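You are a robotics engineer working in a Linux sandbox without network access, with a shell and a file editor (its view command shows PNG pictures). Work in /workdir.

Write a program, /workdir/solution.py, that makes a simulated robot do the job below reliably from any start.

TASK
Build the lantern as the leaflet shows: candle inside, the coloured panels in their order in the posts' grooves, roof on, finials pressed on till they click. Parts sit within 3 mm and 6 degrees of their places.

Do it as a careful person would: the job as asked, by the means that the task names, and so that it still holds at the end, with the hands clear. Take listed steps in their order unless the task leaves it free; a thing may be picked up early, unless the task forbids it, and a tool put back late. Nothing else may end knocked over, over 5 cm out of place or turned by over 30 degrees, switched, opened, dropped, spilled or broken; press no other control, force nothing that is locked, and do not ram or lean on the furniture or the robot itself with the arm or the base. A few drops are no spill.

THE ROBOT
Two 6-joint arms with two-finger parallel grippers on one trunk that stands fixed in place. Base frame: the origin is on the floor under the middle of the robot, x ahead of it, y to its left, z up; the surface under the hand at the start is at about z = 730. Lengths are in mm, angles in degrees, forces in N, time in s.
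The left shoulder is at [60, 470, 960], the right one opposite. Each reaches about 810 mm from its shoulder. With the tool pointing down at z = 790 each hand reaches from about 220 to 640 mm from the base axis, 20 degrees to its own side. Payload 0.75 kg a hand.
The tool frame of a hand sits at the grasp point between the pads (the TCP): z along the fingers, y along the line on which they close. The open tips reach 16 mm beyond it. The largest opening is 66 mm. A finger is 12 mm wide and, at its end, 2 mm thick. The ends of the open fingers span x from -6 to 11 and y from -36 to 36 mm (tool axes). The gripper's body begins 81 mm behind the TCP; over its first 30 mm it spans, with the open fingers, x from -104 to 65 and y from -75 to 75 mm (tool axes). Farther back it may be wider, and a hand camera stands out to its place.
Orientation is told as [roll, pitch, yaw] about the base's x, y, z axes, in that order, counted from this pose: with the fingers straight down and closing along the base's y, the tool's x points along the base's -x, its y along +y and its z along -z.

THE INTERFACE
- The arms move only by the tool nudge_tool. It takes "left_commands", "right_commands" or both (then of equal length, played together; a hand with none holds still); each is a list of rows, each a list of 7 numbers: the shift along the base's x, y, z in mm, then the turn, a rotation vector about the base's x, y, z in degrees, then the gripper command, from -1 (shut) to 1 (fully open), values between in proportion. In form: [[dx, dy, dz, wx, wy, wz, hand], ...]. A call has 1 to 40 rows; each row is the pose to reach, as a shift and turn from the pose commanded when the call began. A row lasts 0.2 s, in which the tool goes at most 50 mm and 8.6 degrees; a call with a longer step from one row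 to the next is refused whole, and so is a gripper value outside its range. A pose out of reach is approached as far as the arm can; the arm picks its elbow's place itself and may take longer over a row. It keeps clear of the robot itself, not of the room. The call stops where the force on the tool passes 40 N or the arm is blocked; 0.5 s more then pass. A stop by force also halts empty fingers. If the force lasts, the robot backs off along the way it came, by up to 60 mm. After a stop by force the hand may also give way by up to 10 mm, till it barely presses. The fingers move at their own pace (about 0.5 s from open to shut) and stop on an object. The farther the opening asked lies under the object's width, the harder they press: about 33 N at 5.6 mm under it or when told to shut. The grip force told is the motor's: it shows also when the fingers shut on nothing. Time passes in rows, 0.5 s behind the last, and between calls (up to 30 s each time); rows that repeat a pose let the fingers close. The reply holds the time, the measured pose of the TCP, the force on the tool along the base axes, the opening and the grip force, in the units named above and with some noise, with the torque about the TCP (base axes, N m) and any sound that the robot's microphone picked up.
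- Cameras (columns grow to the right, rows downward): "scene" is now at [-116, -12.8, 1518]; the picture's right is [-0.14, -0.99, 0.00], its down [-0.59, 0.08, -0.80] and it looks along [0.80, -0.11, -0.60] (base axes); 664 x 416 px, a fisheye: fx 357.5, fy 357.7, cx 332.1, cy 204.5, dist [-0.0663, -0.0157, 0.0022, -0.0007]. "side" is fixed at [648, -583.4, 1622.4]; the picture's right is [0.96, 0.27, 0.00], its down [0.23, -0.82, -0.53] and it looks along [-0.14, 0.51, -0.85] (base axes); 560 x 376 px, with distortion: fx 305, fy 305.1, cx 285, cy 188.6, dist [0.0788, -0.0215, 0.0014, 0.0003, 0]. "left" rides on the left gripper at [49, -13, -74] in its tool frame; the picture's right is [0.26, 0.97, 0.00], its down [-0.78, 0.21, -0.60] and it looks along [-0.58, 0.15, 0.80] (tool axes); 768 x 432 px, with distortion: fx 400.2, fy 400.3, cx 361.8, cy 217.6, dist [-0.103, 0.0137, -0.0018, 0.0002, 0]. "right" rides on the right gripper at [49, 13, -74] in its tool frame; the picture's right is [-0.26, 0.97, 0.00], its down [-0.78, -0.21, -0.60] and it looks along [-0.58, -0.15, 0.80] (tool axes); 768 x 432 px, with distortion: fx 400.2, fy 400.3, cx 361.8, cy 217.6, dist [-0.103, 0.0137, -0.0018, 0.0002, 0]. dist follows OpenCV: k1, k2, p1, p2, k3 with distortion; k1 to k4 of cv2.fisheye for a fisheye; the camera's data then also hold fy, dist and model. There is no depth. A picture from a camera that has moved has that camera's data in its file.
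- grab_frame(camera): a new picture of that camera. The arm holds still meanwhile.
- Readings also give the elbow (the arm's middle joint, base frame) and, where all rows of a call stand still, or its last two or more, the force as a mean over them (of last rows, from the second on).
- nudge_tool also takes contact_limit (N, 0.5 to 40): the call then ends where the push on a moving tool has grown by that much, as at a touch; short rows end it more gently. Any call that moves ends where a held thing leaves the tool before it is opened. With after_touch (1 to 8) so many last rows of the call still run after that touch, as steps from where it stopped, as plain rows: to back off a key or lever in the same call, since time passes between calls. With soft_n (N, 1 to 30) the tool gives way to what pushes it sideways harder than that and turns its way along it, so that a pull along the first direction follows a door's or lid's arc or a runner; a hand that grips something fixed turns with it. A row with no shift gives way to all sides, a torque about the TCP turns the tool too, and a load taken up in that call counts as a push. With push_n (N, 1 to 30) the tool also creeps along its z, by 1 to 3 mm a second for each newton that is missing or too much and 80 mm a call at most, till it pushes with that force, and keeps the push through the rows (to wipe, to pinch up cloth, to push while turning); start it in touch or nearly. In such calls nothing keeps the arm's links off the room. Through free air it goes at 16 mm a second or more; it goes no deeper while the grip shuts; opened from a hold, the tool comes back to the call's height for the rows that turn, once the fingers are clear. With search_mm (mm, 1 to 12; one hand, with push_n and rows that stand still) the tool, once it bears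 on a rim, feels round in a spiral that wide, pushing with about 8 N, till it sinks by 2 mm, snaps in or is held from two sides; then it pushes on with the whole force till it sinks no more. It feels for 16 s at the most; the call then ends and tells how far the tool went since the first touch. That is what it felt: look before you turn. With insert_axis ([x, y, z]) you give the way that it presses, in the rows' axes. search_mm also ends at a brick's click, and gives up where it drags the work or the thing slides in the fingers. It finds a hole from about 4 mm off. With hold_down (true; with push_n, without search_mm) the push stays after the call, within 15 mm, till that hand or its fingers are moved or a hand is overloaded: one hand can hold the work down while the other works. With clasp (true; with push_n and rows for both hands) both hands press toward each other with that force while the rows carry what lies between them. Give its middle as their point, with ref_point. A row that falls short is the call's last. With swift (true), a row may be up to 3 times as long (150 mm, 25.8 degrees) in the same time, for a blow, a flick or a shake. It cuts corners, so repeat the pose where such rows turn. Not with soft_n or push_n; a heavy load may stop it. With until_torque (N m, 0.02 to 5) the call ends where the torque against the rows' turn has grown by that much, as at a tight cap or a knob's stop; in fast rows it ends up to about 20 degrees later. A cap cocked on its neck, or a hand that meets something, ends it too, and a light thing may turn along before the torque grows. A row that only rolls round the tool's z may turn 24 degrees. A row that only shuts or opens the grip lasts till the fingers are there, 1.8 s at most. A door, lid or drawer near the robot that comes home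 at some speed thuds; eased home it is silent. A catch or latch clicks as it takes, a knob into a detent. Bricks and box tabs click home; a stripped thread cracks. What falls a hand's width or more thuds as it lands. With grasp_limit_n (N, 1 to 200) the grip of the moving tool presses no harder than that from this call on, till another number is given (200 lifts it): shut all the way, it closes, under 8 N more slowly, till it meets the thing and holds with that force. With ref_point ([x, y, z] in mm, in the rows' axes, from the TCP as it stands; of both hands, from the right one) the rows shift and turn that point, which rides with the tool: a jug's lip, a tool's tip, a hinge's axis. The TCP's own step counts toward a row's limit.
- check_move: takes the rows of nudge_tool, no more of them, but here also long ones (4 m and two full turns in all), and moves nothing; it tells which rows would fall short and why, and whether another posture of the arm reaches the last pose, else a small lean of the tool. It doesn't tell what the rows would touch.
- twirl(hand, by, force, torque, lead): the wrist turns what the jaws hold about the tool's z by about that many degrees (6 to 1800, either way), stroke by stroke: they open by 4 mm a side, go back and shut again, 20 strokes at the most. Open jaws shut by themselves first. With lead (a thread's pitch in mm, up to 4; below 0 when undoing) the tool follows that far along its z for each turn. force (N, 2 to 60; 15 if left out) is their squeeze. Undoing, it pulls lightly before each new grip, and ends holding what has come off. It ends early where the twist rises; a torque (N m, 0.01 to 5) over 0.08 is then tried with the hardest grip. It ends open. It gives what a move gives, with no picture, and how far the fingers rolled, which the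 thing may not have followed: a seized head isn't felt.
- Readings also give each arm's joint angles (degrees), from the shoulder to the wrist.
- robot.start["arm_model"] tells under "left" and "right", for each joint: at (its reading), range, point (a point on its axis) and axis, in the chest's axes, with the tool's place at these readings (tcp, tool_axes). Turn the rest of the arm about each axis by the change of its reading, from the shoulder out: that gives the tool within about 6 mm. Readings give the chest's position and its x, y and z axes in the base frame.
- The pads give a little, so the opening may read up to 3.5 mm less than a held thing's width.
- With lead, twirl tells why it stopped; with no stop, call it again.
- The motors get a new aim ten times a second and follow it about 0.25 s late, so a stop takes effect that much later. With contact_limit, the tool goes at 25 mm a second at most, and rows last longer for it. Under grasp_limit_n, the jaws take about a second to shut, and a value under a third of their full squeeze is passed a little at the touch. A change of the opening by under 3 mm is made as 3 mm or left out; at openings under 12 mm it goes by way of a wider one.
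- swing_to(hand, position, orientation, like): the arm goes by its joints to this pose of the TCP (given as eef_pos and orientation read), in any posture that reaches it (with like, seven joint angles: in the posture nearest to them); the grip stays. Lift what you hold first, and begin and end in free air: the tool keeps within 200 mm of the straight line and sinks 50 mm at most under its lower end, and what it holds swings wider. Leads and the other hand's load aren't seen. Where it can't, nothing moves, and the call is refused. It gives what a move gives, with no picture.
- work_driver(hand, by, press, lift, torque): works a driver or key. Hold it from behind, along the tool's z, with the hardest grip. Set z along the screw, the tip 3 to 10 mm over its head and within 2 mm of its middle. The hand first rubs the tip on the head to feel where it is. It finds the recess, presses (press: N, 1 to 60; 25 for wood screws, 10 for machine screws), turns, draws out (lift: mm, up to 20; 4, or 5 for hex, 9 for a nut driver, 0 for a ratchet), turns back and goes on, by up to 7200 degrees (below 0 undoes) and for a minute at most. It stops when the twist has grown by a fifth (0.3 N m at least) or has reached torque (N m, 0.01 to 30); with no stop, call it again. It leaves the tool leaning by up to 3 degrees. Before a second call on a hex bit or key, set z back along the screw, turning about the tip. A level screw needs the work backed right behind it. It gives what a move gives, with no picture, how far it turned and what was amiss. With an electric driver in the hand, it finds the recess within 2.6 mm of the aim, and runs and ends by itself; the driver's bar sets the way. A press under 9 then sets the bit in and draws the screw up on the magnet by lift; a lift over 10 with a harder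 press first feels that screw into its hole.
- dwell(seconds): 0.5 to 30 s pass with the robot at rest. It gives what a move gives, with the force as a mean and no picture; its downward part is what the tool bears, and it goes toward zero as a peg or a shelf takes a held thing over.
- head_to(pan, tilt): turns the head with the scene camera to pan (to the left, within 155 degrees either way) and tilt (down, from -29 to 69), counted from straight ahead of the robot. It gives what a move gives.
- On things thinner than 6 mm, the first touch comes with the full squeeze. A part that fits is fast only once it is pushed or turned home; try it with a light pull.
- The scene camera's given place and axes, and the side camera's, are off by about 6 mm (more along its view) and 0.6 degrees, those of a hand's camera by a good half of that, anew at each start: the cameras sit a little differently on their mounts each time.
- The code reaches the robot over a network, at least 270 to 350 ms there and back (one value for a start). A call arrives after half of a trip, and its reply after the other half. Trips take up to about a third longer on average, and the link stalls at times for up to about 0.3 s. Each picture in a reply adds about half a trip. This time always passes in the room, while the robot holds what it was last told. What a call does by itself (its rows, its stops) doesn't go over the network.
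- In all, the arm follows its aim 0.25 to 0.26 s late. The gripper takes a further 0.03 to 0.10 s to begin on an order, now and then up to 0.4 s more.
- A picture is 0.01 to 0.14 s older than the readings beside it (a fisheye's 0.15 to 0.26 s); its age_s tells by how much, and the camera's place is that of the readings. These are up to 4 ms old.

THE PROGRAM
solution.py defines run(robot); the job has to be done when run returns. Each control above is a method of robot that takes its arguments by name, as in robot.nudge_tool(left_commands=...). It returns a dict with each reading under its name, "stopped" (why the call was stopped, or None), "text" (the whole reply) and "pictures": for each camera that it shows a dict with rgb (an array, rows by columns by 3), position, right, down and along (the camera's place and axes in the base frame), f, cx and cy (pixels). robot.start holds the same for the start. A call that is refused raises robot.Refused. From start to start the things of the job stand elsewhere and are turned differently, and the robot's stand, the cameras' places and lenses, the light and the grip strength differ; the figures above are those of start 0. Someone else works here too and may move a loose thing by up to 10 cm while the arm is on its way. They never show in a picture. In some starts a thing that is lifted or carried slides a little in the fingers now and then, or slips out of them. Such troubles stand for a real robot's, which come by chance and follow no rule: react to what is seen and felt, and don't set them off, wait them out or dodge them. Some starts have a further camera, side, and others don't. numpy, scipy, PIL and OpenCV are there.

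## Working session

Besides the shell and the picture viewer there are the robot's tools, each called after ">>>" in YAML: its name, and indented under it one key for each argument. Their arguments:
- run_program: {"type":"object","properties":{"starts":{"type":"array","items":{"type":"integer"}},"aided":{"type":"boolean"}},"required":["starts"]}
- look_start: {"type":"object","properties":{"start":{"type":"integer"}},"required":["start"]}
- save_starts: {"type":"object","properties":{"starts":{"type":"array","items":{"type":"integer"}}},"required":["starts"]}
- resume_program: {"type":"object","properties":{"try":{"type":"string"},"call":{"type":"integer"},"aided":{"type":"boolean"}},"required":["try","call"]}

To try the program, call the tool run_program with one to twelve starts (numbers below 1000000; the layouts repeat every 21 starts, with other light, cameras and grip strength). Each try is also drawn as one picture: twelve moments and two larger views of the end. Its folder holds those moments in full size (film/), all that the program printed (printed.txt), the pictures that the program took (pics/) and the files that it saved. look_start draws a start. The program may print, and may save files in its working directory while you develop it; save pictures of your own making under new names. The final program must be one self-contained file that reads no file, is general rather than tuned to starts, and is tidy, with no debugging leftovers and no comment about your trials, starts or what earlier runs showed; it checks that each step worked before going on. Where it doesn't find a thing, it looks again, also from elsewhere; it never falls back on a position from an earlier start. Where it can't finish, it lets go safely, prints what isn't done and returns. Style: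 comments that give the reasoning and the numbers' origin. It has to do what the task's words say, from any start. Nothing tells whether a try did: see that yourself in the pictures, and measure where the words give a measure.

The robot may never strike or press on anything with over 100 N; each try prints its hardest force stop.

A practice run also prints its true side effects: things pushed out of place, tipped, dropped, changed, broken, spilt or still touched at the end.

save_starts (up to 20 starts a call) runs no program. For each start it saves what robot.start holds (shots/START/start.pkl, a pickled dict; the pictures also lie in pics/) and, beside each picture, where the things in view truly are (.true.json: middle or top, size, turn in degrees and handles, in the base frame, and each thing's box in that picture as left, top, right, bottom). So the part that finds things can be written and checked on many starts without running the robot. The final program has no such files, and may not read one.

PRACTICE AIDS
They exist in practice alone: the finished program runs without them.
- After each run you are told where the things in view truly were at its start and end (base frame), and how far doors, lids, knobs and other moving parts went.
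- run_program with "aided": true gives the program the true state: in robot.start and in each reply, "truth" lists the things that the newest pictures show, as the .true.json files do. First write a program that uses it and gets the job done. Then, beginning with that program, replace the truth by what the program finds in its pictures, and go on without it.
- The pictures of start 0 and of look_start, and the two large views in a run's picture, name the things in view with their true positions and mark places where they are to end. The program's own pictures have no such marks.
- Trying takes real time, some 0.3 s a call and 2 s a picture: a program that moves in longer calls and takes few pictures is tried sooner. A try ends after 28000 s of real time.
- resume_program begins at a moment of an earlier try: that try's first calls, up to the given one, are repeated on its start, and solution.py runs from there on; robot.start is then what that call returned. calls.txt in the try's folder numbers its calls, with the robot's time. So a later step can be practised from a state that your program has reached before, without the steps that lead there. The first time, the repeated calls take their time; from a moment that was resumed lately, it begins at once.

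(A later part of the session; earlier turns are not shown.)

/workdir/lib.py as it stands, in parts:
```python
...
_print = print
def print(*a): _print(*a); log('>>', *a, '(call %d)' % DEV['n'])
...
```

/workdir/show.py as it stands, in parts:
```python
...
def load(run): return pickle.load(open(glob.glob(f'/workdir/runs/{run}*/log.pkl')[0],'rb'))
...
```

```bash
cd /workdir && cat src/p5_rig.py src/p8_job.py
```

```text
# ---------------------------------------------------------------------------
# The robot with what it knows: looking, and getting about without touching
# ---------------------------------------------------------------------------

TABLE = 730
LOW = TABLE + 22   # trays and racks reach about this high; they are not mapped, but kept above
DECK_FRONT, DECK_TOP = 168, 840   # the slab that carries the arms
DECK = Shape(50).box((-400, DECK_FRONT), (-600, 600), (700, DECK_TOP), BLACK)


class Rig:
    def __init__(self, robot):
        self.robot, self.reply, self.belief = robot, robot.start, Belief()
        self.left, self.right = self.arms = [Arm(self, "left"), Arm(self, "right")]
        self.head = Frame(self.belief, sigmas=(4, 4, 7, 0.4, 0.4, 0.4))   # the scene camera, as the task gives it
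        self.parts = []
        self.clicks = 0   # catches heard to take, less those heard to let go

    def call(self, control, **arguments):
        self.reply = getattr(self.robot, control)(**arguments)
        heard = str(self.reply.get("heard"))
        self.clicks += heard.count("snap") + heard.count("click") - heard.count("pop")
        for arm in self.arms:
            arm.refresh()

    def other(self, arm):
        return self.right if arm is self.left else self.left

    def bodies(self, but=()):
        """Shapes and frames of both hands and of all parts whose places are known."""
        hands = [(hand_shape(round(arm.opening)), arm) for arm in self.arms]
        return [(s, f) for s, f in hands + [(p.shape, p) for p in self.parts if p.known] if f not in but]

    # -- looking

    def picture(self, arm):
        view = View(self.robot.grab_frame(camera=arm.side)["pictures"][arm.side])
        arm.refresh(view.told @ inv(arm.camera.nominal))   # it may have crept since the last reading
        view.camera = arm.camera
        if not arm.mounted and arm.opening > OPEN - 3:
            arm.mounted = self.see(view, arm, finger_edges(arm.opening))
        return view

    def overview(self, pan=0):
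        self.call("head_to", pan=pan, tilt=46)
        view = View(self.robot.grab_frame(camera="scene")["pictures"]["scene"])
        view.camera, self.head.nominal = self.head, view.told
        return view

    def see(self, view, frame, shape=None, least=0.5):
        """Fit a part in the picture and learn from it: True if it is there, False if not, None if out of sight."""
        shape = shape or frame.shape
        eye = inv(view.camera.world())
        view.cover = [(s, eye @ f.world()) for s, f in self.bodies([frame])] + [(DECK, eye)]
        if len(view.edges(shape, eye @ frame.world())[0]) < 20:
            return None
        expected, J, spread = self.belief.relative(view.camera, frame)
        T, information, found, surprise = match(view, shape, expected, spread)
        if found < least or surprise > 5:
            return False
        self.belief.update(J, spread, untwist(inv(expected) @ T), information)
        return True

    def look(self, arm, *parts):
        view = self.picture(arm)
        return [self.see(view, part) for part in parts]

    def face(self, arm, points, distance, lean, liking, subjects=()):
        """Bring the open hand to a place from which the points are in plain sight.

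        liking(yaw) ranks the directions; distance and lean are kept as well as may be."""
        points = np.atleast_2d(points)
        eye, room = arm.camera.local()[:3, 3], Room(self, arm, OPEN)
        # The ray that passes between the fingertips, where the picture is widest.
        ray = unit((-0.47, -eye[1] / 100, 0.88))
        cover = [(s, inv(f.world())) for s, f in self.bodies([arm, *subjects])] + [(DECK, np.eye(4))]
        options = itertools.product(range(-180, 180, 15), range(-10, 55, 10), range(distance, distance + 161, 40))
        best = np.inf, None
        for cost, yaw, tip, far in sorted((liking(y) + abs(t - lean) / 30 + (f - distance) / 80, y, t, f) for y, t, f in options):
            if cost > best[0]:
                break
            T = hand_pose((0, 0, 0), yaw, tip)
            T = shift(*points.mean(0) - apply(T, eye + far * ray)) @ T
            if reachable(T, arm.sign, 12) and room.left(T) > 25:
                cost += 4 * np.any([s.hides(apply(W @ T, eye), apply(W, points)) for s, W in cover], 0).mean()
                if cost < best[0] and route(room, arm, T)[0] > -5:
                    best = cost, T
        if best[1] is None:
            raise Trouble(f"the {arm.side} hand has no place to look from")
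        self.travel(arm, best[1], OPEN)

    # -- getting about

    def travel(self, arm, goal, opening=None):
        """Go to a pose in free air, and have the fingers this far open there."""
        if opening and opening < arm.opening - 3:
            arm.open(opening)
        spare, path = route(Room(self, arm, arm.opening), arm, goal)
        if spare < -15:
            raise Trouble(f"the {arm.side} hand has no free way")
        first, last = arm.q - inverse(arm.world(), arm.sign), inverse(arm.to_read(goal), arm.sign) - path[-1]
        arm.drive([q + first + (last - first) * (k + 1) / len(path) for k, q in enumerate(path)])
        if opening and opening > arm.opening + 3:
            arm.open(opening)

    def rest(self, *arms):
        for arm in arms:
            if norm(arm.world()[:3, 3] - rest_pose(arm)[:3, 3]) > 30:
                self.travel(arm, rest_pose(arm))


def rest_pose(arm):
    """Beside the work and above all parts, out of the head camera's way."""
    return hand_pose((290, 340 * arm.sign, 1030), -20 * arm.sign)


def raised(T, height, sign):
    """T lifted to this height at least, and drawn toward the shoulder as far as its reach demands."""
    T = shift(z=max(0, height - T[2, 3])) @ T
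    w = wrist(T) - shoulder(sign)
    most = np.sqrt(max(REACH ** 2 - w[2] ** 2, 0))
    return shift(*unit(w[:2]) * min(0, most - norm(w[:2]))) @ T


def route(room, arm, goal):
    """The simplest way with room to spare, or else the least tight: the mm it lacks, and its joint angles."""
    start, outward = arm.world(), shift(y=130 * arm.sign)
    ends = [(T[:3, 3], room.left(T)) for T in (start, goal)]
    detours = [], [outward @ start], [outward @ goal], [outward @ start, outward @ goal], [rest_pose(arm)]
    best = -np.inf, None
    for via, height in itertools.product(detours, (0, 860, 920, 980, 1040, 1100)):
        stops = [start] + [raised(T, height, arm.sign) for T in [start] + via + [goal]] + [goal]
        path, spare = joint_path([inverse(T, arm.sign) for T in stops], arm.sign), 0
        for q in path:
            T = forward(q, arm.sign)[0]
            # On its way the arm trails by a centimetre or two; near the ends there may be less room.
            wanted = min([25] + [left - 3 + 0.15 * norm(T[:3, 3] - p) for p, left in ends])
            spare = min(spare, room.left(T) - wanted)
            if spare < best[0]:
                break
        if spare > best[0] + 1 or spare == 0:
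            best = spare, path
        if spare == 0:
            break
    return best


def joint_path(stops, sign):
    """Joint angles through the stops, in steps of 30 mm or 6 degrees at most."""
    path = []
    for a, b in zip(stops, stops[1:]):
        d = offset(forward(a, sign)[0], forward(b, sign)[0])
        n = int(np.ceil(max(norm(d[:3]) / 30, norm(d[3:]) / 6, np.abs(b - a).max() / 7) - 1e-3))
        path += [a + (b - a) * (k + 1) / n for k in range(n)]
    return path or stops[-1:]


class Room:
    """Tells how far a hand, with what it holds, would be from everything else."""

    def __init__(self, rig, arm, opening, ignore=(), hands=True):
        held = [p for p in rig.parts if p.parent is arm]
        self.own = [(hand_shape(round(opening)), np.eye(4))] + [(p.shape, p.local()) for p in held if p not in ignore]
        others = rig.bodies([arm, *held, *ignore] + ([] if hands else rig.arms))
        self.cloud = np.vstack([np.zeros((0, 3))] + [apply(f.world(), s.cloud()) for s, f in others])
        self.wrist = wrist(rig.other(arm).world()) if hands else np.full(3, np.inf)

    def left(self, T, floor=LOW):
        room = norm(wrist(T) - self.wrist) - 140
        for shape, local in self.own:
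            x, _, z = apply(T @ local, shape.corners).T
            room = min(room, shape.distance(apply(inv(T @ local), self.cloud)), z.min() - floor + 10,
                       np.maximum(x - DECK_FRONT, z - DECK_TOP - 20).min())
        return room


# ---------------------------------------------------------------------------
# The job
# ---------------------------------------------------------------------------

SITE = 315, -12   # here both hands reach all of the lantern from above, well clear of the deck


def lantern(base):
    """The seats in the leaflet's order. The base's -x side, toward the robot, is the front."""
    def level(p):
        return pose(base.world()[:3, :3], p)

    def post(x, y):
        # Its grooves face the two neighbouring posts.
        return Seat("post", lambda: base.world() @ shift(x, y, BASE_TOP) @ turn(z=heading((x, y)) + 135), [0], [ground])

    def panel(colour, a, b):
        def between_grooves(z):
            p, q = a.part.at(0, 4, z), b.part.at(4, 0, z)
            return shift(*(p + q) / 2 - (0, 0, z)) @ turn(z=heading(q - p))
        return Seat(colour + " panel", lambda: between_grooves(0), FLAT, [ground, a, b], lambda: between_grooves(POST_TOP))

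    def finial(seat):
        return Seat("finial", lambda: level(seat.part.at(z=POST_TOP + ROOF_PLATE + 1)), ROUND, [ground, roof, seat])

    ground = Seat("base", base.world, SQUARE)
    ground.part = base
    holder = Seat("holder", lambda: base.world() @ shift(z=BASE_TOP - HOLDER.entry), ROUND, [ground])
    candle = Seat("candle", lambda: level(holder.part.at(z=30.7 - CANDLE.entry)), ROUND, [ground, holder])
    front_right, back_right, back_left, front_left = posts = [post(x, y) for x, y in square(PITCH)]
    # The leaflet reads "red in front, yellow right, green behind, blue left".
    panels = [panel("blue", front_left, back_left), panel("green", back_left, back_right),
              panel("yellow", back_right, front_right), panel("red", front_right, front_left)]
    roof = Seat("roof", lambda: base.world() @ shift(z=BASE_TOP + POST_TOP), SQUARE, [ground, *posts],
                lambda: level(np.mean([s.part.at(z=PIN_TOP) for s in posts], 0) - (0, 0, ROOF.entry)))
    return [holder, candle, *posts, *panels, roof, *map(finial, posts)]


class Job:
    def __init__(self, robot):
        self.rig = rig = Rig(robot)
        kit = [("base", BASE, base_shape()), ("roof", ROOF, roof_shape()), ("holder", HOLDER, holder_shape()),
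               ("candle", CANDLE, candle_shape())]
        kit += [(colour + " panel", PANEL, panel_shape(paint))
                for colour, paint in (("red", RED), ("green", GREEN), ("blue", BLUE), ("yellow", BRASS))]
        kit += 4 * [("post", POST, post_shape())] + 4 * [("finial", FINIAL, finial_shape())]
        rig.parts = [Part(rig.belief, *item) for item in kit]
        self.base = rig.parts[0]
        self.seats = lantern(self.base)
        self.at_site = False
        self.fitting = None

    def loose(self):
        return [p for p in self.rig.parts[1:] if all(seat.part is not p for seat in self.seats)]

    def next_step(self):
        finials = [seat.part for seat in self.seats if seat.part and seat.part.kind is FINIAL]
        empty = [seat for seat in self.seats if not seat.part]
        if not self.at_site:
            return self.fetch_base
        if self.rig.clicks < len(finials):
            return functools.partial(self.press_home, finials)
        if self.fitting:
            return self.set_in
        if empty:   # like parts may go in any order
            return functools.partial(self.take, [seat for seat in empty if seat.name == empty[0].name])
        return None

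    def build(self):
        self.rig.rest(*self.rig.arms)
        survey(self.rig)
        troubles = 0
        while step := self.next_step():
            try:
                step()
            except Trouble as trouble:
                troubles += 1
                if troubles > 5:
                    raise
                print("Trying again:", trouble)
                self.recover(trouble)

    def inspect(self, arm, part, yaw, distance=200, lean=15):
        """Look at a part and its neighbours from close by."""
        rig = self.rig
        middle = apply(part.world(), part.shape.corners).mean(0)
        rig.face(arm, middle, distance, lean, lambda y: abs(y - yaw) / 30, [part])
        view = rig.picture(arm)
        if not rig.see(view, part):
            raise Missing(part)
        for other in self.loose():
            if other is not part and other.known and norm(other.at() - part.at()) < 100:
                rig.see(view, other)

    def fetch_base(self):
        """Slide the base to the site, unless it is there. Two looks with each hand also calibrate the arms."""
        rig, base = self.rig, self.base
        find(rig, base)
        goal = shift(*SITE, base.at()[2])
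        if norm(offset(base.world(), goal) * (1, 1, 0, 0, 0, 3)) < 30:
            for arm in rig.right, rig.left:
                self.inspect(arm, base, -30 * arm.sign, 240, 10)
                self.inspect(arm, base, -80 * arm.sign, 200, 20)
                rig.rest(arm)
            self.at_site = True
            return
        _, arm, grasp, _ = plan_grasp(rig, base, BASE, goal, [0])
        if not arm:
            raise Trouble("no hand reaches the base")
        self.inspect(arm, base, -15 * arm.sign, 260, 10)
        self.inspect(arm, base, -45 * arm.sign, 210, 10)
        start = base.world()
        grip(rig, arm, base, grasp)
        corner = shift(x=SITE[0] - start[0, 3]) @ start   # out from between the trays first
        for T in tween(start, corner, 50) + tween(corner, goal, 50):
            arm.follow(T @ inv(base.local()), 10)
            check_grip(arm, base)
        let_go(arm, base, None)
        base.put(None, shift(*base.at()[:2], goal[2, 3]) @ turn(z=heading(base.world()[:3, 0])), (4, 4, 0.5, 0.2, 0.2, 3))

    def plan(self, seats):
        """The easiest move of those that leave the other like parts a good way into the other seats."""
        parts = [p for p in self.loose() if p.name == seats[0].name]
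        plans = [[plan_grasp(self.rig, p, p.kind, s.place(), s.turns) for s in seats] for p in parts]
        costs = np.array([[min(plan[0], 20) for plan in row] for row in plans])
        i, j = min(zip(*linear_sum_assignment(costs)), key=lambda ij: costs[ij])
        if not plans[i][j][1]:
            raise Trouble(f"no hand can bring the {parts[i].name} to its place")
        return parts[i], seats[j], *plans[i][j][1:]

    def take(self, seats):
        rig = self.rig
        for part in self.loose():
            if part.name == seats[0].name:
                find(rig, part)
        part, seat, arm, grasp, spin = self.plan(seats)
        yaw = heading(-(part.world() @ grasp)[:3, 0])
        rig.rest(rig.other(arm))
        part.doubt((2, 2, 0, 0, 0, 0))   # taking a neighbour may have shifted the tray
        self.inspect(arm, part, yaw - 60 * np.sign(yaw) * (part.kind is PANEL))
        grip(rig, arm, part, grasp)
        self.fitting = Fitting(rig, arm, part, seat, spin)
        self.lift()

    def lift(self):
        """Straight up, out of the rack or the lantern."""
        fitting = self.fitting
        inside = fitting.aside() < 20
        up = fitting.kind.clear + 10 - fitting.height() if inside else 30
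        fitting.arm.follow(shift(z=max(up, 5)) @ fitting.arm.world(), 4)
        check_grip(fitting.arm, fitting.part)

    def set_in(self):
        rig, base, fitting = self.rig, self.base, self.fitting
        arm, part, seat = fitting.arm, fitting.part, fitting.seat
        fitting.enter()
        fitting.lower()
        let_go(arm, part, base)
        self.fitting = None
        base.doubt((1, 1, 0, 0, 0, 0.7))
        if not rig.look(fitting.observer, *seat.guides(), part)[-1] or not seat.holds(part):
            rig.rest(fitting.observer)
            part.doubt((2, 2, 2, 2, 2, 2))
            self.inspect(arm, part, -45 * arm.sign, 220)
            rig.look(arm, *seat.guides(), part)
            if not seat.holds(part):
                raise Trouble(f"the {part.name} does not sit right")
        seat.part = part
        # It stands upright on its seat, which is known better than a picture tells.
        settled = shift(*part.at()[:2], seat.place()[2, 3]) @ turn(z=heading(part.world()[:3, 0]))
        part.put(base, inv(base.world()) @ settled, (0.5, 0.5, 0.5, 0.2, 0.2, 1.5))
        self.latest = part
        rig.rest(arm, fitting.observer)

    def press_home(self, finials):
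        """Press the latest finial; if no click comes, it was home already and another one has let go."""
        for finial in sorted(finials, key=lambda p: p is not self.latest):
            press(self.rig, finial)
            if self.rig.clicks >= len(finials):
                return
        raise Trouble("a finial did not click")

    def recover(self, trouble):
        rig = self.rig
        if isinstance(trouble, Missing):
            part = trouble.part
            if part.parent in rig.arms:
                part.parent.open(part.kind.opening)
                self.fitting = None
            part.put(None, part.world(), np.zeros(6))
            part.known = False
            for seat in self.seats:
                if seat.part is part:
                    seat.part = None
        elif self.fitting:
            self.lift()


def run(robot):
    job = Job(robot)
    job.build()
    job.rig.rest(*job.rig.arms)
```

```bash
cd /workdir && cat src/p6_skills.py
```

```text
# ---------------------------------------------------------------------------
# Taking a part and setting it in
# ---------------------------------------------------------------------------

PADS = shift(2, 0, 10)   # the fingers' faces part toward their roots, so they grip 7 mm from their ends
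STANDOFF = 45            # a grasp begins, and a release ends, this far back along the fingers
ROUND, SQUARE, FLAT = range(0, 360, 15), range(0, 360, 90), (0, 180)


class Kind:
    """How a kind of part is handled.

    width: between the pads. spots: where the pads may lie, the best first. yaws: the hand's turns there.
    feet: the points that go in first. entry: how high above its seat they meet their guides.
    slack: their play there, to each side. clear: how high the part must be to pass everything."""

    def __init__(self, width, spots, yaws, feet=((0, 0, 0),), entry=0, slack=0, clear=0, opening=None):
        self.width, self.spots, self.yaws, self.feet = width, spots, yaws, np.array(feet, float)
        self.entry, self.slack, self.clear = entry, slack, max(entry, clear)
        self.opening = opening or min(width + 22, OPEN)


# The base is pinched between its middle hole and one side.
BASE = Kind(53, [(0, y, 20) for y in (-40.4, 40.4)] + [(x, 0, 20) for x in (-40.4, 40.4)], SQUARE)
HOLDER = Kind(48, [(0, 0, 26.5)], ROUND, entry=14.2, slack=2)
CANDLE = Kind(38, [(0, 0, 17)], ROUND, entry=7.4, slack=1.2)   # it has 2.3 mm, but is to stand in the middle
POST = Kind(18, [(0, 0, z) for z in (80, 95, 65, 50)], SQUARE, [(0, 0, -TENON)], TENON, 0.7)
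PANEL = Kind(4, [(0, 0, 97), (0, 0, 105)], FLAT, [(-PANEL_HALF, 0, 0), (PANEL_HALF, 0, 0)], POST_TOP, 1, PIN_TOP)
ROOF = Kind(22, [(0, 0, 54.5)], ROUND, [(x, y, 0) for x, y in square(PITCH)], PIN_TOP - POST_TOP, 2.5)
FINIAL = Kind(17, [(0, 0, 13)], ROUND, entry=PIN_TOP - POST_TOP - ROOF_PLATE, slack=1.6)
# A finial slides in the grip before it clicks, so it is pressed by both fingertips astride its point.
ASTRIDE = Kind(9, [(0, 0, 33)], ROUND, opening=9)


class Seat:
    """Where a part of this name belongs.

    place() tells it from the latest poses of the parts in the seats below; mouth() is the same,
    but under their upper ends, which wobble. turns about the part's axis leave it the same."""

    def __init__(self, name, place, turns, below=(), mouth=None):
        self.name, self.place, self.turns, self.below = name, place, turns, below
        self.mouth, self.part = mouth or place, None

    def guides(self):
        return [seat.part for seat in self.below]

    def error(self, part):
        """How far the part's middle is from its place, and by what angle the part is off."""
        middle = (part.shape.corners.min(0) + part.shape.corners.max(0)) / 2
        offsets = [inv(self.place() @ turn(z=spin)) @ part.world() for spin in self.turns]
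        T = min(offsets, key=lambda T: norm(untwist(T)[3:]))
        return norm(apply(T, middle) - middle), tilt(T) if self.turns == ROUND else norm(untwist(T)[3:])

    def holds(self, part):
        """The task allows 3 mm and 6 degrees."""
        distance, angle = self.error(part)
        return distance < 2.7 and angle < 5.5


def strain(T, sign):
    """How awkward a pose is: near the end of reach, with the wrist nearly straight or much twisted."""
    q = inverse(T, sign)
    return (max(0, norm(wrist(T) - shoulder(sign)) - 560) / 30 + max(0, 35 - q[4]) / 15
            + (q[3] / 90) ** 2 + (q[5] / 150) ** 2)


def crowding(room, T):
    """A cost for lack of room round the hand at T and on its way there."""
    left = min(room.left(T @ shift(z=-back), floor=TABLE) for back in (0, STANDOFF / 2, STANDOFF))
    return np.inf if left < 1.5 else max(0, 15 - left) / 10


def plan_grasp(rig, part, kind, place, turns):
    """The cost, the arm, the hand's pose on the part and the part's turn at place that suit both ends best."""
    source, options = part.world(), []
    for (rank, spot), yaw, lean in itertools.product(enumerate(kind.spots), kind.yaws, range(0, 61, 5)):
        grasp = hand_pose(spot, yaw, lean) @ inv(PADS)
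        take = source @ grasp
        # The pads must close level, and toward the part's axis.
        if abs(take[2, 1]) < 0.2 and abs(grasp[:2, 1] @ (-spot[1], spot[0])) < 1:
            options += [(lean / 25 + rank / 8 + strain(take, arm.sign), arm, grasp) for arm in rig.arms
                        if reachable(take, arm.sign) and reachable(shift(z=20) @ take, arm.sign)]
    rooms = {arm: Room(rig, arm, kind.opening, [part], hands=False) for arm in rig.arms}
    best = np.inf, None, None, None
    for cost, arm, grasp in sorted(options, key=lambda o: o[0]):
        if cost > best[0]:
            break
        puts = [(cost + strain(shift(z=kind.clear) @ put, arm.sign), spin, put)
                for spin in turns for put in [place @ turn(z=spin) @ grasp]]
        tight = functools.cache(lambda: crowding(rooms[arm], source @ grasp))
        for total, spin, put in sorted(puts, key=lambda p: p[0]):
            if (total < best[0] and all(reachable(shift(z=up) @ put, arm.sign) for up in (0, kind.clear + 15))
                    and total + tight() < best[0]):
                best = min(best, (total + tight() + crowding(rooms[arm], put), arm, grasp, spin), key=lambda b: b[0])
    return best


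def reach(rig, arm, part, grasp, opening):
    """Bring the hand to grasp on the part, with a last look on the way."""
    rig.travel(arm, part.world() @ grasp @ shift(z=-STANDOFF), opening)
    part.doubt((1.5, 1.5, 0.3, 0.3, 0.3, 0.5))
    if rig.look(arm, part) == [False]:
        raise Missing(part)
    for back, within in (STANDOFF - 10, 2), (12, 1.5), (0, 0.9):
        goal = part.world() @ grasp @ shift(z=-back)
        arm.follow(goal, 8)
        arm.settle(goal, within)


def grip(rig, arm, part, grasp):
    reach(rig, arm, part, grasp, part.kind.opening)
    local = inv(arm.world()) @ part.world()
    arm.open(0)
    # The pads turn the part's faces onto theirs and centre it.
    local = PADS @ turn(*np.cross((local @ grasp)[:3, 1], (0, 1, 0)) / DEG) @ inv(PADS) @ local
    local = shift(y=-(local @ grasp @ PADS)[1, 3]) @ local
    part.put(arm, local, (1.5, 0.5, 1.5, 1, 1.5, 0.5), inv(local) @ PADS)
    check_grip(arm, part)


def check_grip(arm, part):
    # The pads give, so the opening reads up to 3.5 mm under the width.
    if not max(part.kind.width - 3.7, 1) < arm.opening < part.kind.width + 4:
        raise Missing(part)


def let_go(arm, part, parent):
    arm.follow(arm.world(), touching=True)   # takes the load off, so that the hand doesn't jump
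    part.put(parent, inv(parent.world()) @ part.world() if parent else part.world(), (1, 1, 1.5, 1.5, 1.5, 1.5))
    arm.open(part.kind.opening - 4)
    arm.follow(arm.world() @ shift(z=-STANDOFF), 6, touching=True)


def press(rig, finial):
    """Push a finial down till it is heard to click, or the robot stops at its 40 N."""
    _, arm, grasp, _ = plan_grasp(rig, finial, ASTRIDE, finial.world(), [0])
    if not arm:
        raise Trouble("no hand can press the finial")
    rig.rest(rig.other(arm))
    reach(rig, arm, finial, grasp, ASTRIDE.opening)
    free, clicks, spot = arm.command(), rig.clicks, (finial.world() @ grasp @ PADS)[:3, 3]
    for _ in range(25):
        off = spot - (arm.world() @ PADS)[:3, 3]
        if rig.clicks > clicks or off[2] > 12 or norm(off[:2]) > 5:
            break   # done, or the fingers are not on it
        # The arm gives about a millimetre for each newton, and not straight up. The loose posts would
        # lean with it, so the fingers are steered back over the pin at each step.
        if not arm.send([shift(*0.6 * off[:2], -4) @ arm.command()]):
            break
    if not rig.reply["stopped"]:
        arm.send(tween(arm.command(), free, 6))
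    arm.follow(shift(z=STANDOFF) @ arm.world(), 6, touching=True)


class Fitting:
    """One hand sets the part that it holds into its seat, while the other one watches."""

    def __init__(self, rig, arm, part, seat, spin):
        self.rig, self.arm, self.part, self.seat, self.spin = rig, arm, part, seat, spin
        self.kind, self.observer, self.watched_from = part.kind, rig.other(arm), None
        self.target = seat.mouth
        # A turn is worth mending when it takes up half of the feet's play.
        self.angle = min(1.2, 0.45 * self.kind.slack / (norm(self.kind.feet[0, :2]) + 1) / DEG)

    def goal(self, up=0):
        return shift(z=up) @ self.target() @ turn(z=self.spin)

    def tool(self, up):
        return self.goal(up) @ inv(self.part.local())

    def feet(self):
        """How far each foot is from its place in the seat."""
        return apply(self.part.world(), self.kind.feet) - apply(self.goal(), self.kind.feet)

    def height(self):
        return self.feet()[:, 2].max()

    def aside(self):
        return norm(self.feet()[:, :2], axis=1).max()

    def watch(self):
        """Bring the free hand to a place on its own side, across its last line of sight."""
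        sign, last = self.observer.sign, self.watched_from

        def liking(yaw):
            wish = abs(yaw + 50 * sign) / 60 if last is None else 3 * abs(np.cos((yaw - last) * DEG))
            return wish + max(0, abs(yaw + 85 * sign) - 55) / 5

        marks = np.vstack([apply(self.goal(self.kind.entry + up), self.kind.feet + aside)
                           for up in (3, 15) for aside in 6 * circle(4)])
        self.rig.face(self.observer, marks, 230, 25, liking, [self.part, self.seat.guides()[0]])
        self.watched_from = heading(-self.observer.world()[:3, 0])

    def look(self, touched=False):
        """Measure the part against its guides. It may have slid along the pads or turned on them."""
        rig, part, pads, guides = self.rig, self.part, inv(self.part.local()) @ PADS, self.seat.guides()
        check_grip(self.arm, part)
        part.doubt(np.array((0.5, 0.1, 0.5, 0.3, 0.5, 0.1)) * (3 if touched else 1), pads)
        if touched:
            guides[0].doubt((1, 1, 0, 0, 0, 0.7))
            for guide in guides[1:]:
                guide.doubt((0.3, 0.3, 0.1, 0.7, 0.7, 0.5))
        # A hand sees its own panel only edge on.
        views = [rig.picture(arm) for arm in (self.observer, self.arm)[:1 if self.kind is PANEL else 2]]
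        for view, guide in itertools.product(views, guides):
            rig.see(view, guide)
        if not any([rig.see(view, part) for view in views]):
            part.doubt((5, 0.5, 5, 2, 6, 1), pads)
            if not any([rig.see(view, part) for view in views]):
                raise Trouble(f"the {part.name} is not seen in the fingers")

    def steer(self, down):
        """One step onto the line above the seat, and down by so much."""
        error = offset(self.part.world(), self.goal())
        error[2] = -down
        self.arm.correct(error, (self.arm.read @ self.part.local())[:3, 3], self.angle)

    def hover(self):
        """Come to 4 mm above the guides, always from above, so that the joints' friction is known."""
        arm, kind, tip = self.arm, self.kind, self.part.local
        arm.follow(self.tool(kind.clear + 10), 5)
        arm.settle(self.goal(kind.clear + 10), 1.5, tip=tip())
        if kind.clear > kind.entry:
            self.look()
            arm.settle(self.goal(kind.clear + 6), 1, tip=tip())
        arm.follow(self.tool(kind.entry + 4), 3)
        self.look()

    def peck(self):
        """Aim, and go down till the feet are in or the hand leans on them with a few newtons."""
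        kind = self.kind
        for _ in range(10):
            if self.aside() < 0.55 * kind.slack and self.height() < kind.entry + 3.5:
                break
            self.steer(np.clip(self.height() - kind.entry - 2.5, -1, 1.5))
        unspent = 0
        while unspent < 4 and self.height() > kind.entry - 4:
            before = self.height()
            self.steer(3)
            unspent += 3 - min(before - self.height(), 3)

    def rub(self):
        """Spirals on the rim, each centred anew, since the soft wrist lets the tenon drift."""
        for radius in 2, 3, 3, 4:
            if self.height() < self.kind.entry - 2.5:
                break
            centre = shift(*-self.feet()[0, :2], -0.5) @ self.arm.command()
            self.arm.send([shift(*radius * (1 - k / 20) * circle(8)[k % 8]) @ centre for k in range(21)])

    def enter(self):
        kind, self.target, self.watched_from = self.kind, self.seat.mouth, None
        self.rig.travel(self.arm, self.tool(kind.clear + 20))
        self.watch()
        self.look(touched=True)
        for attempt in range(8):
            self.hover()
            if attempt % 2 == 0 and kind.slack <= 1:
                self.watch()
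                self.look()
            self.peck()
            if kind is POST:
                self.rub()
            self.look(touched=True)
            if self.height() < kind.entry - 2 and self.aside() < 4:
                return
            self.arm.follow(shift(z=10) @ self.arm.world(), 3, touching=True)
            self.look(touched=True)
        raise Trouble(f"the {self.part.name} did not go in")

    def lower(self):
        """Down the seat's own line: following a post that the part pushes over would push it farther."""
        self.target = self.seat.place
        looked, stalls = self.height(), 0
        while self.height() > 4:
            before = self.height()
            stride = np.clip(before / 3, 3, 9)
            self.steer(stride)
            stalled = before - self.height() < 0.35 * stride
            if stalled or looked - self.height() > 25:
                self.look(touched=True)
                looked = self.height()
            stalls += stalled
            if stalls > 3:
                raise Trouble(f"the {self.part.name} sticks")
        self.steer(self.height() + 2)
```

```bash
cd /workdir && cat dev.py x5.py show.py tl.py; ls runs | tail -20
```

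```text
# ===== development hooks (not part of the final program) =====
import pickle, time, traceback, re, io, sys
np.set_printoptions(suppress=True, linewidth=200, precision=2)
DEV = dict(calls=[], pics=[], marks=[], truth={}, n=0, lines=[], job=None, shapes={}, keep=[])
def log(*a): DEV['lines'].append(' '.join(map(str, a)))
_print = print
def print(*a): _print(*a); log('>>', *a, '(call %d)' % DEV['n'])
def strip(r): return {k: v for k, v in r.items() if k not in ('pictures', 'text', 'arm_model')}
class Recorder:
    def __init__(s, robot):
        s._r = robot; s.start = robot.start; s.Refused = robot.Refused; s.note(robot.start)
    def note(s, r):
        if r.get('truth'): DEV['truth'] = r['truth']
    def __getattr__(s, name):
        def call(**kw):
            DEV['n'] += 1
            r = getattr(s._r, name)(**kw); s.note(r)
            DEV['calls'].append(dict(n=DEV['n'], name=name, kw=kw, r=strip(r)))
            if name == 'grab_frame': DEV['raw'] = r['pictures'][kw['camera']]; DEV['rawtruth'] = r.get('truth')
            if r.get('heard') or r.get('stopped'): log('   [call %d]' % DEV['n'], 'heard', r.get('heard'), 'stopped', r.get('stopped'))
            return r
        return call
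KINDS = 'BASE HOLDER CANDLE POST PANEL ROOF FINIAL ASTRIDE'.split()
class _Pk(pickle.Pickler):
    def persistent_id(s, o):
        if isinstance(o, Recorder): return 'robot'
        if isinstance(o, np.ndarray) and o.ndim == 3 and o.dtype == np.uint8: return 'rgb'
        if isinstance(o, type) and globals().get(o.__name__) is o and o.__module__ == Rig.__module__: return ('class', o.__name__)
        if isinstance(o, Shape): return ('shape', DEV['shapes'].get(id(o)))
        if isinstance(o, Kind): return ('kind', [k for k in KINDS if globals()[k] is o][0])
class _Un(pickle.Unpickler):
    def persistent_load(s, k):
        if k == 'robot': return s.robot
        if k == 'rgb': return None
        return None if k[1] is None else eval(k[1])
    def find_class(s, m, n): return globals()[n] if n in globals() and not m.startswith(('numpy', 'builtins', 'collections')) else super().find_class(m, n)
for _n in [n for n in list(globals()) if n.endswith('_shape') and n != 'hand_shape']:
    @functools.lru_cache(None)
    def _w(*a, _f=globals()[_n], _n=_n):
        s = _f(*a); DEV['shapes'][id(s)] = '%s(*%r)' % (_n, a); DEV['keep'].append(s); return s
    globals()[_n] = _w
def freeze(o):
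    import zlib; f = io.BytesIO(); _Pk(f).dump(o); return zlib.compress(f.getvalue(), 1)
def thaw(b, robot=None):
    import zlib; u = _Un(io.BytesIO(zlib.decompress(b) if b[:1] == b'x' else b)); u.robot = robot; return u.load()
def _hook():
    see, match0 = Rig.see, match
    def logged(self, v):
        if hasattr(v, 'log') or DEV.get('raw') is None: return v
        raw = DEV['raw']
        v.log = dict(n=DEV['n'], i=len(DEV['pics']), state=freeze(self), png=cv2.imencode('.png', raw['rgb'])[1], meta={k: x for k, x in raw.items() if k != 'rgb'}, fits=[], truth=DEV.get('rawtruth'),
                     cam=[n for n, c in (('left', self.left.camera), ('right', self.right.camera)) if c is v.camera] or ['scene'])
        DEV['pics'].append(v.log); return v
    for n in 'picture', 'overview': setattr(Rig, n, lambda self, *a, _f=getattr(Rig, n), **k: logged(self, _f(self, *a, **k)))
    def match2(view, shape, expected, spread, *a, **k):
        t = time.process_time(); r = match0(view, shape, expected, spread, *a, **k)
        DEV['last'] = dict(expected=expected, spread=spread, T=r[0], info=r[1], found=r[2], surprise=r[3], more=r[4:], dt=time.process_time() - t,
            uv0=view.pixels(apply(expected, view.edges(shape, expected)[0])).astype(np.float32), uv=view.pixels(apply(r[0], view.edges(shape, r[0])[0])).astype(np.float32))
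        return r
    def see2(self, view, frame, *a, **k):
        logged(self, view); DEV['last'] = None; r = see(self, view, frame, *a, **k); d = DEV['last']; name = getattr(frame, 'name', 'fingers'); i = view.log['i'] if hasattr(view, 'log') else -1
        if d and hasattr(view, 'log'): view.log['fits'].append(dict(d, name=name, ok=r))
        if d: log('   pic %d %s: %s found %.2f surprise %.1f n %d move %s %s' % (i, name, r, d['found'], d['surprise'], len(d['uv']), untwist(inv(d['expected']) @ d['T']).round(1), np.round(d['more'], 2) if d['more'] else ''))
        else: log('   pic %d %s: not in view' % (i, name))
        return r
    Rig.see = see2; globals()['match'] = match2
    def reporting(n, f):
        def g(self, *a, **k):
            r = f(self, *a, **k)
            log('  ', n, 'off', offset(self.goal(), self.part.world()).round(1), 'h %.1f a %.1f' % (self.height(), self.aside()), 'F', self.arm.force, 'call', DEV['n']); return r
        return g
    for n in 'look', 'steer', 'rub', 'peck', 'watch': setattr(Fitting, n, reporting(n, getattr(Fitting, n)))
    plan, nxt, holds, press0, grip0 = Job.plan, Job.next_step, Seat.holds, press, grip
    def plan2(self, seats):
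        t = time.process_time(); part, seat, arm, grasp, spin = r = plan(self, seats)
        log('  plan', part.name, part.at().round(), '->', seat.place()[:3, 3].round(), arm.side, 'lean %.0f' % tilt(grasp @ DOWN), 'pads', (grasp @ PADS)[:3, 3].round(), 'yaws', round(heading(-(part.world() @ grasp)[:3, 0])), round(heading(-(seat.place() @ turn(z=spin) @ grasp)[:3, 0])), '%.1fs' % (time.process_time() - t)); return r
    def nxt2(self):
        r = nxt(self); f = getattr(r, 'func', r); text = f.__name__ + ' ' + (self.fitting.part.name if self.fitting else r.args[0][0].name if hasattr(r, 'args') else '') if r else 'done'
        mark(self, text); return r
    def holds2(self, part): log('  RESULT', part.name, np.round(self.error(part), 1)); return holds(self, part)
    def press2(rig, finial):
        n = len(DEV['calls']); press0(rig, finial); C = [c['r'] for c in DEV['calls'][n:] if c['name'] == 'nudge_tool']
        F = [max(c['left_contact_force'][2], c['right_contact_force'][2]) for c in C]; log('  PRESS', np.round(F[-18:]).astype(int), 'clicks', rig.clicks); DEV.setdefault('press', []).append(round(max(F)))
    def grip2(rig, arm, part, grasp):
        try: grip0(rig, arm, part, grasp)
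        finally: log('  grip', arm.opening, rig.reply[arm.side + '_finger_force'], 'call', DEV['n'])
    Job.plan, Job.next_step, Seat.holds = plan2, nxt2, holds2; globals().update(press=press2, grip=grip2)
_hook()
def mark(job, text):
    f = job.fitting; rest = {k: v for k, v in vars(job).items() if k not in ('seats', 'fitting')}
    state = freeze((rest, [s.part for s in job.seats], f and (f.arm, f.part, job.seats.index(f.seat), f.spin)))
    DEV['marks'].append(dict(n=DEV['n'], text=text, state=state)); log('== call %d t %.0f: %s' % (DEV['n'], job.rig.reply['time'], text))
def revive(m, robot=None):
    rest, parts, f = thaw(m['state'], robot); job = Job.__new__(Job); vars(job).update(rest); job.seats = lantern(job.base)
    for s, p in zip(job.seats, parts): s.part = p
    job.fitting = f and Fitting(job.rig, f[0], f[1], job.seats[f[2]], f[3]); return job
def resume(robot, folder, n):
    job = revive([m for m in pickle.load(open('/workdir/runs/%s/log.pkl' % folder, 'rb'))['marks'] if m['n'] == n][-1], robot)
    DEV['n'] = n; job.rig.reply = robot.start
    for arm in job.rig.arms: arm.refresh()
    return job
FROM = None; _run = run
def run(robot):
    t = time.process_time(); robot = Recorder(robot)
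    try:
        if FROM:
            job = resume(robot, *FROM); Job.__init__ = lambda self, robot: vars(self).update(vars(job)); globals()['survey'] = lambda rig: None
            rest = Rig.rest; Rig.rest = lambda *a: setattr(Rig, 'rest', rest)
        globals().get('main', _run)(robot)
    except BaseException: text = traceback.format_exc(); log(text); _print(text[-200:])
    pickle.dump({k: DEV[k] for k in ('calls', 'pics', 'marks')}, open('log.pkl', 'wb')); open('dev.txt', 'w').write('\n'.join(DEV['lines']) + '\n')
    _print('cpu %.0f s, %d pictures, last: %s, press %s' % (time.process_time() - t, len(DEV['pics']), DEV['marks'] and DEV['marks'][-1]['text'], DEV.get('press')))
def true_pose(t):
    foot = t['foot_top_z'][0] + (TENON if 'post' in t['name'] else 0)
    return shift(*t['centre'][:2], foot) @ turn(z=(t['yaw'] + 45) % 90 - 45 if 'base' in t['name'] else t['yaw'])
def seed(rig, p, t):
    p.put(None, true_pose(t), (3, 3, 1, 2, .3, 2) if p.kind is PANEL else (3, 3, 2, 4, 4, 2) if p.kind in (HOLDER, CANDLE) else (3, 3, 1, .3, .3, 2)); p.known = True
def find(rig, part):
    if part.known: return
    if DEV.get('surveyed'): rig.rest(*rig.arms); rig.overview()
    T = [t for t in DEV['truth'] if t['name'].endswith(part.name) and all(norm(p.at()[:2] - t['centre'][:2]) > 12 for p in rig.parts if p.known and p.name == part.name)]
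    if DEV.get('surveyed'): print('FOUND', part.name, 'was', part.at().round(), [(t['centre'], t['yaw'], t['tilt']) for t in T])
    if not T or T[0]['tilt'] > 15:
        for arm in rig.arms:
            for yaw in (20, 70):
                try: rig.face(arm, (*T[0]['centre'][:2], 745), 260, 10, lambda y: abs(y + arm.sign * yaw) / 30); rig.picture(arm)
                except Exception: pass
            rig.rest(arm)
        raise RuntimeError('lying')
    seed(rig, part, T[0])
def survey(rig):
    rig.overview()
    for p in rig.parts: find(rig, p)
    DEV['surveyed'] = True
    for arm in rig.arms:
        for x, y, yaw in (540, 140, 20), (420, 280, -10):
            rig.face(arm, (x, y if arm is rig.left else -y - 150, 760), 330, 10, lambda a: abs(a + arm.sign * yaw) / 30); rig.picture(arm)
        rig.rest(arm)
"show.py run i j k ... [-b x0,y0,x1,y1] [-k scale] [-n cols] [-r raw]"
import sys,glob,pickle,numpy as np,cv2
from tl import sheet
def load(run): return pickle.load(open(glob.glob(f'/workdir/runs/{run}*/log.pkl')[0],'rb'))
def rgb(p): return cv2.imdecode(p['png'],1)
def draw(p,i='',k=1,box=None,raw=False,gamma=.7,exp=True):
    im=rgb(p); h,w=im.shape[:2]; hand=p['cam'][0]!='scene'
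    f=(lambda uv:[w-1,h-1]-uv) if hand else (lambda uv:uv)
    if hand: im=im[::-1,::-1]
    if box=='auto':
        U=np.vstack([f(d['uv']) for d in p['fits'] if d['name']!='fingers']); box=(*np.maximum(U.min(0)-20,0).astype(int),*np.minimum(U.max(0)+20,[w,h]).astype(int))
    box=box or (0,0,w,h)
    im=cv2.resize((255*(im[box[1]:box[3],box[0]:box[2]]/255.)**gamma).astype(np.uint8),None,fx=k,fy=k,interpolation=cv2.INTER_CUBIC if k>=1 else cv2.INTER_AREA)
    for d in [] if raw else p['fits']:
        for key,c in ([('uv0',(0,120,255))] if exp and not d['ok'] else [])+[('uv',(0,255,0) if d['ok'] else (255,0,0))]:
            for u,v in (f(d[key])-box[:2]+.5)*k: cv2.circle(im,(int(u*16),int(v*16)),10,c,-1,cv2.LINE_AA,4)
    cv2.putText(im,f"{i} c{p['n']} {p['cam'][0]}",(4,14),0,.5,(0,255,255)); return im
if __name__=='__main__':
    import argparse; a=argparse.ArgumentParser(); a.add_argument('run'); a.add_argument('i',nargs='+',type=int); a.add_argument('-b'); a.add_argument('-k',type=float,default=1); a.add_argument('-n',type=int,default=2); a.add_argument('-r',action='store_true'); a.add_argument('-o',default='a'); a=a.parse_args()
    P=load(a.run)['pics']; box=a.b if a.b in(None,'auto') else tuple(map(int,a.b.split(',')))
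    sheet([draw(P[i],i,a.k,box,a.r) for i in a.i],min(a.n,len(a.i)),f'/workdir/v/{a.o}.png')
import json,glob,pickle,numpy as np,cv2
def truth(s):
    out=[]
    for f in sorted(glob.glob(f'shots/{s}/pics/*.true.json')):
        for t in json.load(open(f))['things']:
            if not any(o['name']==t['name'] and o['centre']==t['centre'] for o in out): out.append(t)
    return out
def start(s): return pickle.load(open(f'shots/{s}/start.pkl','rb'))
def sheet(ims,n,fn,scale=1):
    h=max(i.shape[0] for i in ims); w=max(i.shape[1] for i in ims)
    rows=(len(ims)+n-1)//n
    S=np.zeros((rows*h,n*w,3),np.uint8)
    for k,i in enumerate(ims):
        S[k//n*h:k//n*h+i.shape[0],k%n*w:k%n*w+i.shape[1]]=i
    if scale!=1: S=cv2.resize(S,None,fx=scale,fy=scale,interpolation=cv2.INTER_CUBIC if scale>1 else cv2.INTER_AREA)
    cv2.imwrite(fn,S[...,::-1])
COL=[(220,30,30),(30,160,30),(30,30,220),(200,150,0),(180,0,180),(0,170,170),(0,0,0),(120,120,120),(255,120,120),(100,200,255),(120,60,0),(0,90,0)]
def plot(series,w=1200,h=170,title='',dots=True,line=True):
    "series: list of (x,y) or y"
    S=[(np.arange(len(s)),np.asarray(s,float)) if not isinstance(s,tuple) else (np.asarray(s[0],float),np.asarray(s[1],float)) for s in series]
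    X=np.concatenate([s[0] for s in S]); Y=np.concatenate([s[1] for s in S])
    x0,x1,y0,y1=np.nanmin(X),np.nanmax(X),np.nanmin(Y),np.nanmax(Y)
    if y1==y0:y1=y0+1
    im=np.full((h,w,3),255,np.uint8)
    fx=lambda x:50+(x-x0)/(x1-x0)*(w-60); fy=lambda y:h-18-(y-y0)/(y1-y0)*(h-26)
    def ticks(a,b,n):
        st=10**np.floor(np.log10((b-a)/n)); st*=[k for k in(1,2,5,10) if (b-a)/(st*k)<=n][0]
        return np.arange(np.ceil(a/st)*st,b+1e-9,st)
    for t in ticks(y0,y1,7):
        cv2.line(im,(50,int(fy(t))),(w,int(fy(t))),(210,)*3 if abs(t)>1e-9 else (120,)*3); cv2.putText(im,f'{t:.3g}' if abs(t)>1e-9 else '0',(2,int(fy(t))+4),0,.38,(0,0,0))
    for t in ticks(x0,x1,max(4,w//90)):
        cv2.line(im,(int(fx(t)),0),(int(fx(t)),h-16),(225,)*3); cv2.putText(im,f'{t:.4g}',(int(fx(t))-8,h-4),0,.38,(0,0,0))
    for k,(x,y) in enumerate(S):
        P=np.stack([fx(x),fy(y)],1); P=P[np.isfinite(P).all(1)].astype(np.int32)
        if line: cv2.polylines(im,[P],False,COL[k%12],1,cv2.LINE_AA)
        if dots:
            for p in P: cv2.circle(im,tuple(int(v) for v in p),2,COL[k%12],-1)
    cv2.putText(im,title,(60,14),0,.45,(0,0,0))
    return im
013_start0
014_start0
015_start0
016_start0
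017_start0
018_start0
019_start0
020_start0
021_start0
022_start0
023_start0
024_start0
025_start2
025_start3
026_start1
026_start4
026_start5
026_start6
026_start7
026_start8
```

```bash
cd /workdir && for s in 1 4 5 6 7 8; do echo "#### $s"; grep -n -E "stopped [^N]|>>" runs/026_start$s/dev.txt | cut -c1-220; done; ls runs/026_start4; tail -5 runs/026_start4/calls.txt | cut -c1-300
```

```text
#### 1
20:>> Trying again: the holder is not where it was (call 54)
22:>> FOUND holder was [481. 154. 735.] [([543.0, 135.0, 751.0], 146.0, 0)] (call 57)
735:   [call 649] heard None stopped stopped in row 3 (left hand): the held thing left the tool; the commanded pose is now the measured one
789:   [call 705] heard None stopped stopped in row 3 (right hand): the held thing left the tool; the commanded pose is now the measured one
849:   [call 763] heard None stopped stopped in row 3 (left hand): the held thing left the tool; the commanded pose is now the measured one
899:   [call 823] heard None stopped stopped in row 5 (right hand): the held thing left the tool; the commanded pose is now the measured one
#### 4
803:>> Trying again: the roof sticks (call 713)
871:>> Trying again: the finial is not where it was (call 746)
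873:>> FOUND finial was [471. 123. 737.] [([539.0, 186.0, 751.0], -88.0, 0)] (call 749)
929:   [call 816] heard None stopped stopped in row 6 (left hand): the held thing left the tool; the commanded pose is now the measured one
986:   [call 887] heard None stopped stopped in row 7 (left hand): the held thing left the tool; the commanded pose is now the measured one
995:   [call 901] heard None stopped stopped in row 12 (right hand): the arm was blocked; the commanded pose is now the measured one
996:>> Trying again: the right arm was stopped (stopped in row 12 (right hand): the arm was blocked; the commanded pose is now the measured one) (call 901)
1063:   [call 937] heard None stopped stopped in row 8 (right hand): the arm was blocked (upper arm on something outside); the commanded pose is now the measured one
1064:>> Trying again: the right arm was stopped (stopped in row 8 (right hand): the arm was blocked (upper arm on something outside); the commanded pose is now the measured one) (call 937)
1113:   [call 999] heard None stopped stopped in row 6 (right hand): the held thing left the tool; the commanded pose is now the measured one
1194:   [call 1077] heard None stopped stopped in row 4 (right hand): the held thing left the tool; the commanded pose is now the measured one
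#### 5
722:   [call 704] heard None stopped stopped in row 6 (left hand): the held thing left the tool; the commanded pose is now the measured one
731:>> Trying again: the finial is not where it was (call 711)
733:>> FOUND finial was [472.  69. 737.] [([473.0, 139.0, 751.0], -92.0, 0)] (call 714)
784:   [call 780] heard None stopped stopped in row 6 (left hand): the held thing left the tool; the commanded pose is now the measured one
793:   [call 801] heard None stopped stopped in row 10 (right hand): the arm was blocked; the commanded pose is now the measured one
794:>> Trying again: the right arm was stopped (stopped in row 10 (right hand): the arm was blocked; the commanded pose is now the measured one) (call 801)
#### 6
698:>> Trying again: the red panel does not sit right (call 635)
787:>> Trying again: the red panel does not sit right (call 701)
1093:   [call 930] heard None stopped stopped in row 7 (left hand): the held thing left the tool; the commanded pose is now the measured one
1161:   [call 1013] heard None stopped stopped in row 9 (right hand): the arm was blocked; the commanded pose is now the measured one
1162:>> Trying again: the right arm was stopped (stopped in row 9 (right hand): the arm was blocked; the commanded pose is now the measured one) (call 1013)
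1275:   [call 1125] heard None stopped stopped in row 6 (right hand): the held thing left the tool; the commanded pose is now the measured one
#### 7
696:>> Trying again: the finial is not where it was (call 631)
698:>> FOUND finial was [471. 124. 736.] [([491.0, 192.0, 751.0], -94.0, 0)] (call 634)
750:   [call 695] heard None stopped stopped in row 5 (left hand): the held thing left the tool; the commanded pose is now the measured one
807:   [call 754] heard None stopped stopped in row 5 (right hand): the held thing left the tool; the commanded pose is now the measured one
861:   [call 812] heard None stopped stopped in row 7 (left hand): the held thing left the tool; the commanded pose is now the measured one
923:   [call 872] heard None stopped stopped in row 7 (right hand): the held thing left the tool; the commanded pose is now the measured one
#### 8
789:   [call 716] heard None stopped stopped in row 5 (left hand): the held thing left the tool; the commanded pose is now the measured one
843:   [call 773] heard None stopped stopped in row 6 (right hand): the held thing left the tool; the commanded pose is now the measured one
952:   [call 884] heard None stopped stopped in row 7 (right hand): the held thing left the tool; the commanded pose is now the measured one
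calls.txt
dev.txt
film
film.png
log.pkl
pics
printed.txt
solution.py
1075 1867.8 s nudge_tool
1076 1868.9 s nudge_tool
1077 1871.1 s nudge_tool
1078 1873.8 s nudge_tool
1079 1877.1 s nudge_tool
```

```bash
cd /workdir && cat > q.py <<'E'
from lib import *
from show import load
for run,n in ('026_start4',901),('026_start4',937),('026_start5',801),('026_start6',1013):
    L=load(run); C={c['n']:c for c in L['calls']}
    print(run,n)
    for k in range(n-2,n+3):
        c=C[k]; r=c['r']
        if c['name']!='nudge_tool': _print(k,c['name']); continue
        key=list(c['kw'])[0]; rows=c['kw'][key]
        _print(k,key,len(rows),np.round(rows[-1],0),'L',r['left_eef_pos'],r['left_orientation'],'R',r['right_eef_pos'],r['right_orientation'],'F',r['right_contact_force'],'q',r['right_joint angles'],'elb',r['right_elbow'],r['left_elbow'], r['time'])
    _print(np.round(C[n]['kw'][list(C[n]['kw'])[0]],0))
E
python3 q.py; sed -n 985,1000p runs/026_start4/dev.txt | cut -c1-200;  sed -n 1055,1068p runs/026_start4/dev.txt | cut -c1-200
```

```text
026_start4 901
   [call 886] heard snap stopped None
   [call 887] heard None stopped stopped in row 7 (left hand): the held thing left the tool; the commanded pose is now the measured one
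  PRESS [-1  0  3  1  1 -1 -2  2  3 12 15 17 20 22 27 29 -1  0] clicks 2
== call 888 t 1565: take finial
  plan finial [523. 123. 737.] -> [257. -54. 874.] left lean 5 pads [ 0.  0. 13.] yaws -45 -60 6.5s
   pic 186 finial: True found 0.96 surprise 0.7 n 85 move [ 0.2 -0.2  0.3 -0.2 -0.   0. ] 
   pic 186 finial: True found 0.98 surprise 0.7 n 90 move [-0.1 -0.4  0.3 -0.1  0.1 -0. ] 
   pic 187 finial: True found 0.91 surprise 0.6 n 89 move [ 0.5  0.   0.4  0.1  0.1 -0. ] 
  grip 16.2 33.2 call 898
== call 899 t 1591: set_in finial
   [call 901] heard None stopped stopped in row 12 (right hand): the arm was blocked; the commanded pose is now the measured one
>> Trying again: the right arm was stopped (stopped in row 12 (right hand): the arm was blocked; the commanded pose is now the measured one) (call 901)
== call 902 t 1601: set_in finial
   watch off [ 1.6 -0.3 33.4 -0.2  0.1  0. ] h 33.4 a 1.6 F [ 1.4 -5.5  1.7] call 904
   pic 188 base: True found 0.85 surprise 0.6 n 143 move [ 0.3 -0.2  0.3 -0.  -0.1 -0.3] 
   pic 188 roof: True found 0.77 surprise 1.4 n 330 move [-0.1 -0.1  0.5 -0.1  0.   0.3] 
   look off [-0.3 -0.6  6.2 -1.  -0.6  0.2] h 6.2 a 0.6 F [ 2.7 -3.5  1.6] call 930
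   steer off [ 0.4 -1.4  2.8 -0.9 -0.8  0.2] h 2.8 a 1.5 F [ 1.3 -5.6  3.8] call 931
   steer off [ 0.7 -2.6  2.8 -1.4 -1.   0.2] h 2.8 a 2.7 F [ 3.4 -8.6  9.6] call 932
   pic 198 base: True found 0.86 surprise 0.2 n 137 move [-0.1 -0.2 -0.  -0.  -0.  -0. ] 
   pic 198 roof: True found 0.75 surprise 1.8 n 336 move [-0.   0.4 -0.1 -0.1 -0.  -0.2] 
   pic 198 post: True found 0.63 surprise 1.4 n 100 move [ 0.1 -0.2  0.  -0.   0.   0.2] 
   pic 198 finial: True found 0.75 surprise 2.9 n 77 move [-1.6 -2.2  0.1 -1.6  0.8 -0.1] 
  RESULT finial [3.1 0.5]
   [call 937] heard None stopped stopped in row 8 (right hand): the arm was blocked (upper arm on something outside); the commanded pose is now the measured one
>> Trying again: the right arm was stopped (stopped in row 8 (right hand): the arm was blocked (upper arm on something outside); the commanded pose is now the measured one) (call 937)
== call 937 t 1645: take finial
  plan finial [258. -55. 876.] -> [358. -54. 875.] right lean 0 pads [ 0.  0. 13.] yaws 60 44 14.3s
   pic 199 finial: True found 0.91 surprise 0.6 n 85 move [-0.4  0.5 -0.3  0.2 -0.   0. ] 
   pic 200 finial: True found 0.74 surprise 1.7 n 85 move [-1.1  0.9 -0.2  0.8  0.6 -0. ] Traceback (most recent call last):
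  File "/workdir/q.py", line 10, in <module>
    _print(k,key,len(rows),np.round(rows[-1],0),'L',r['left_eef_pos'],r['left_orientation'],'R',r['right_eef_pos'],r['right_orientation'],'F',r['right_contact_force'],'q',r['right_joint angles'],'elb',r['right_elbow'],r['left_elbow'], r['time'])
    ^^^^^^
NameError: name '_print' is not defined. Did you mean: 'print'?
```

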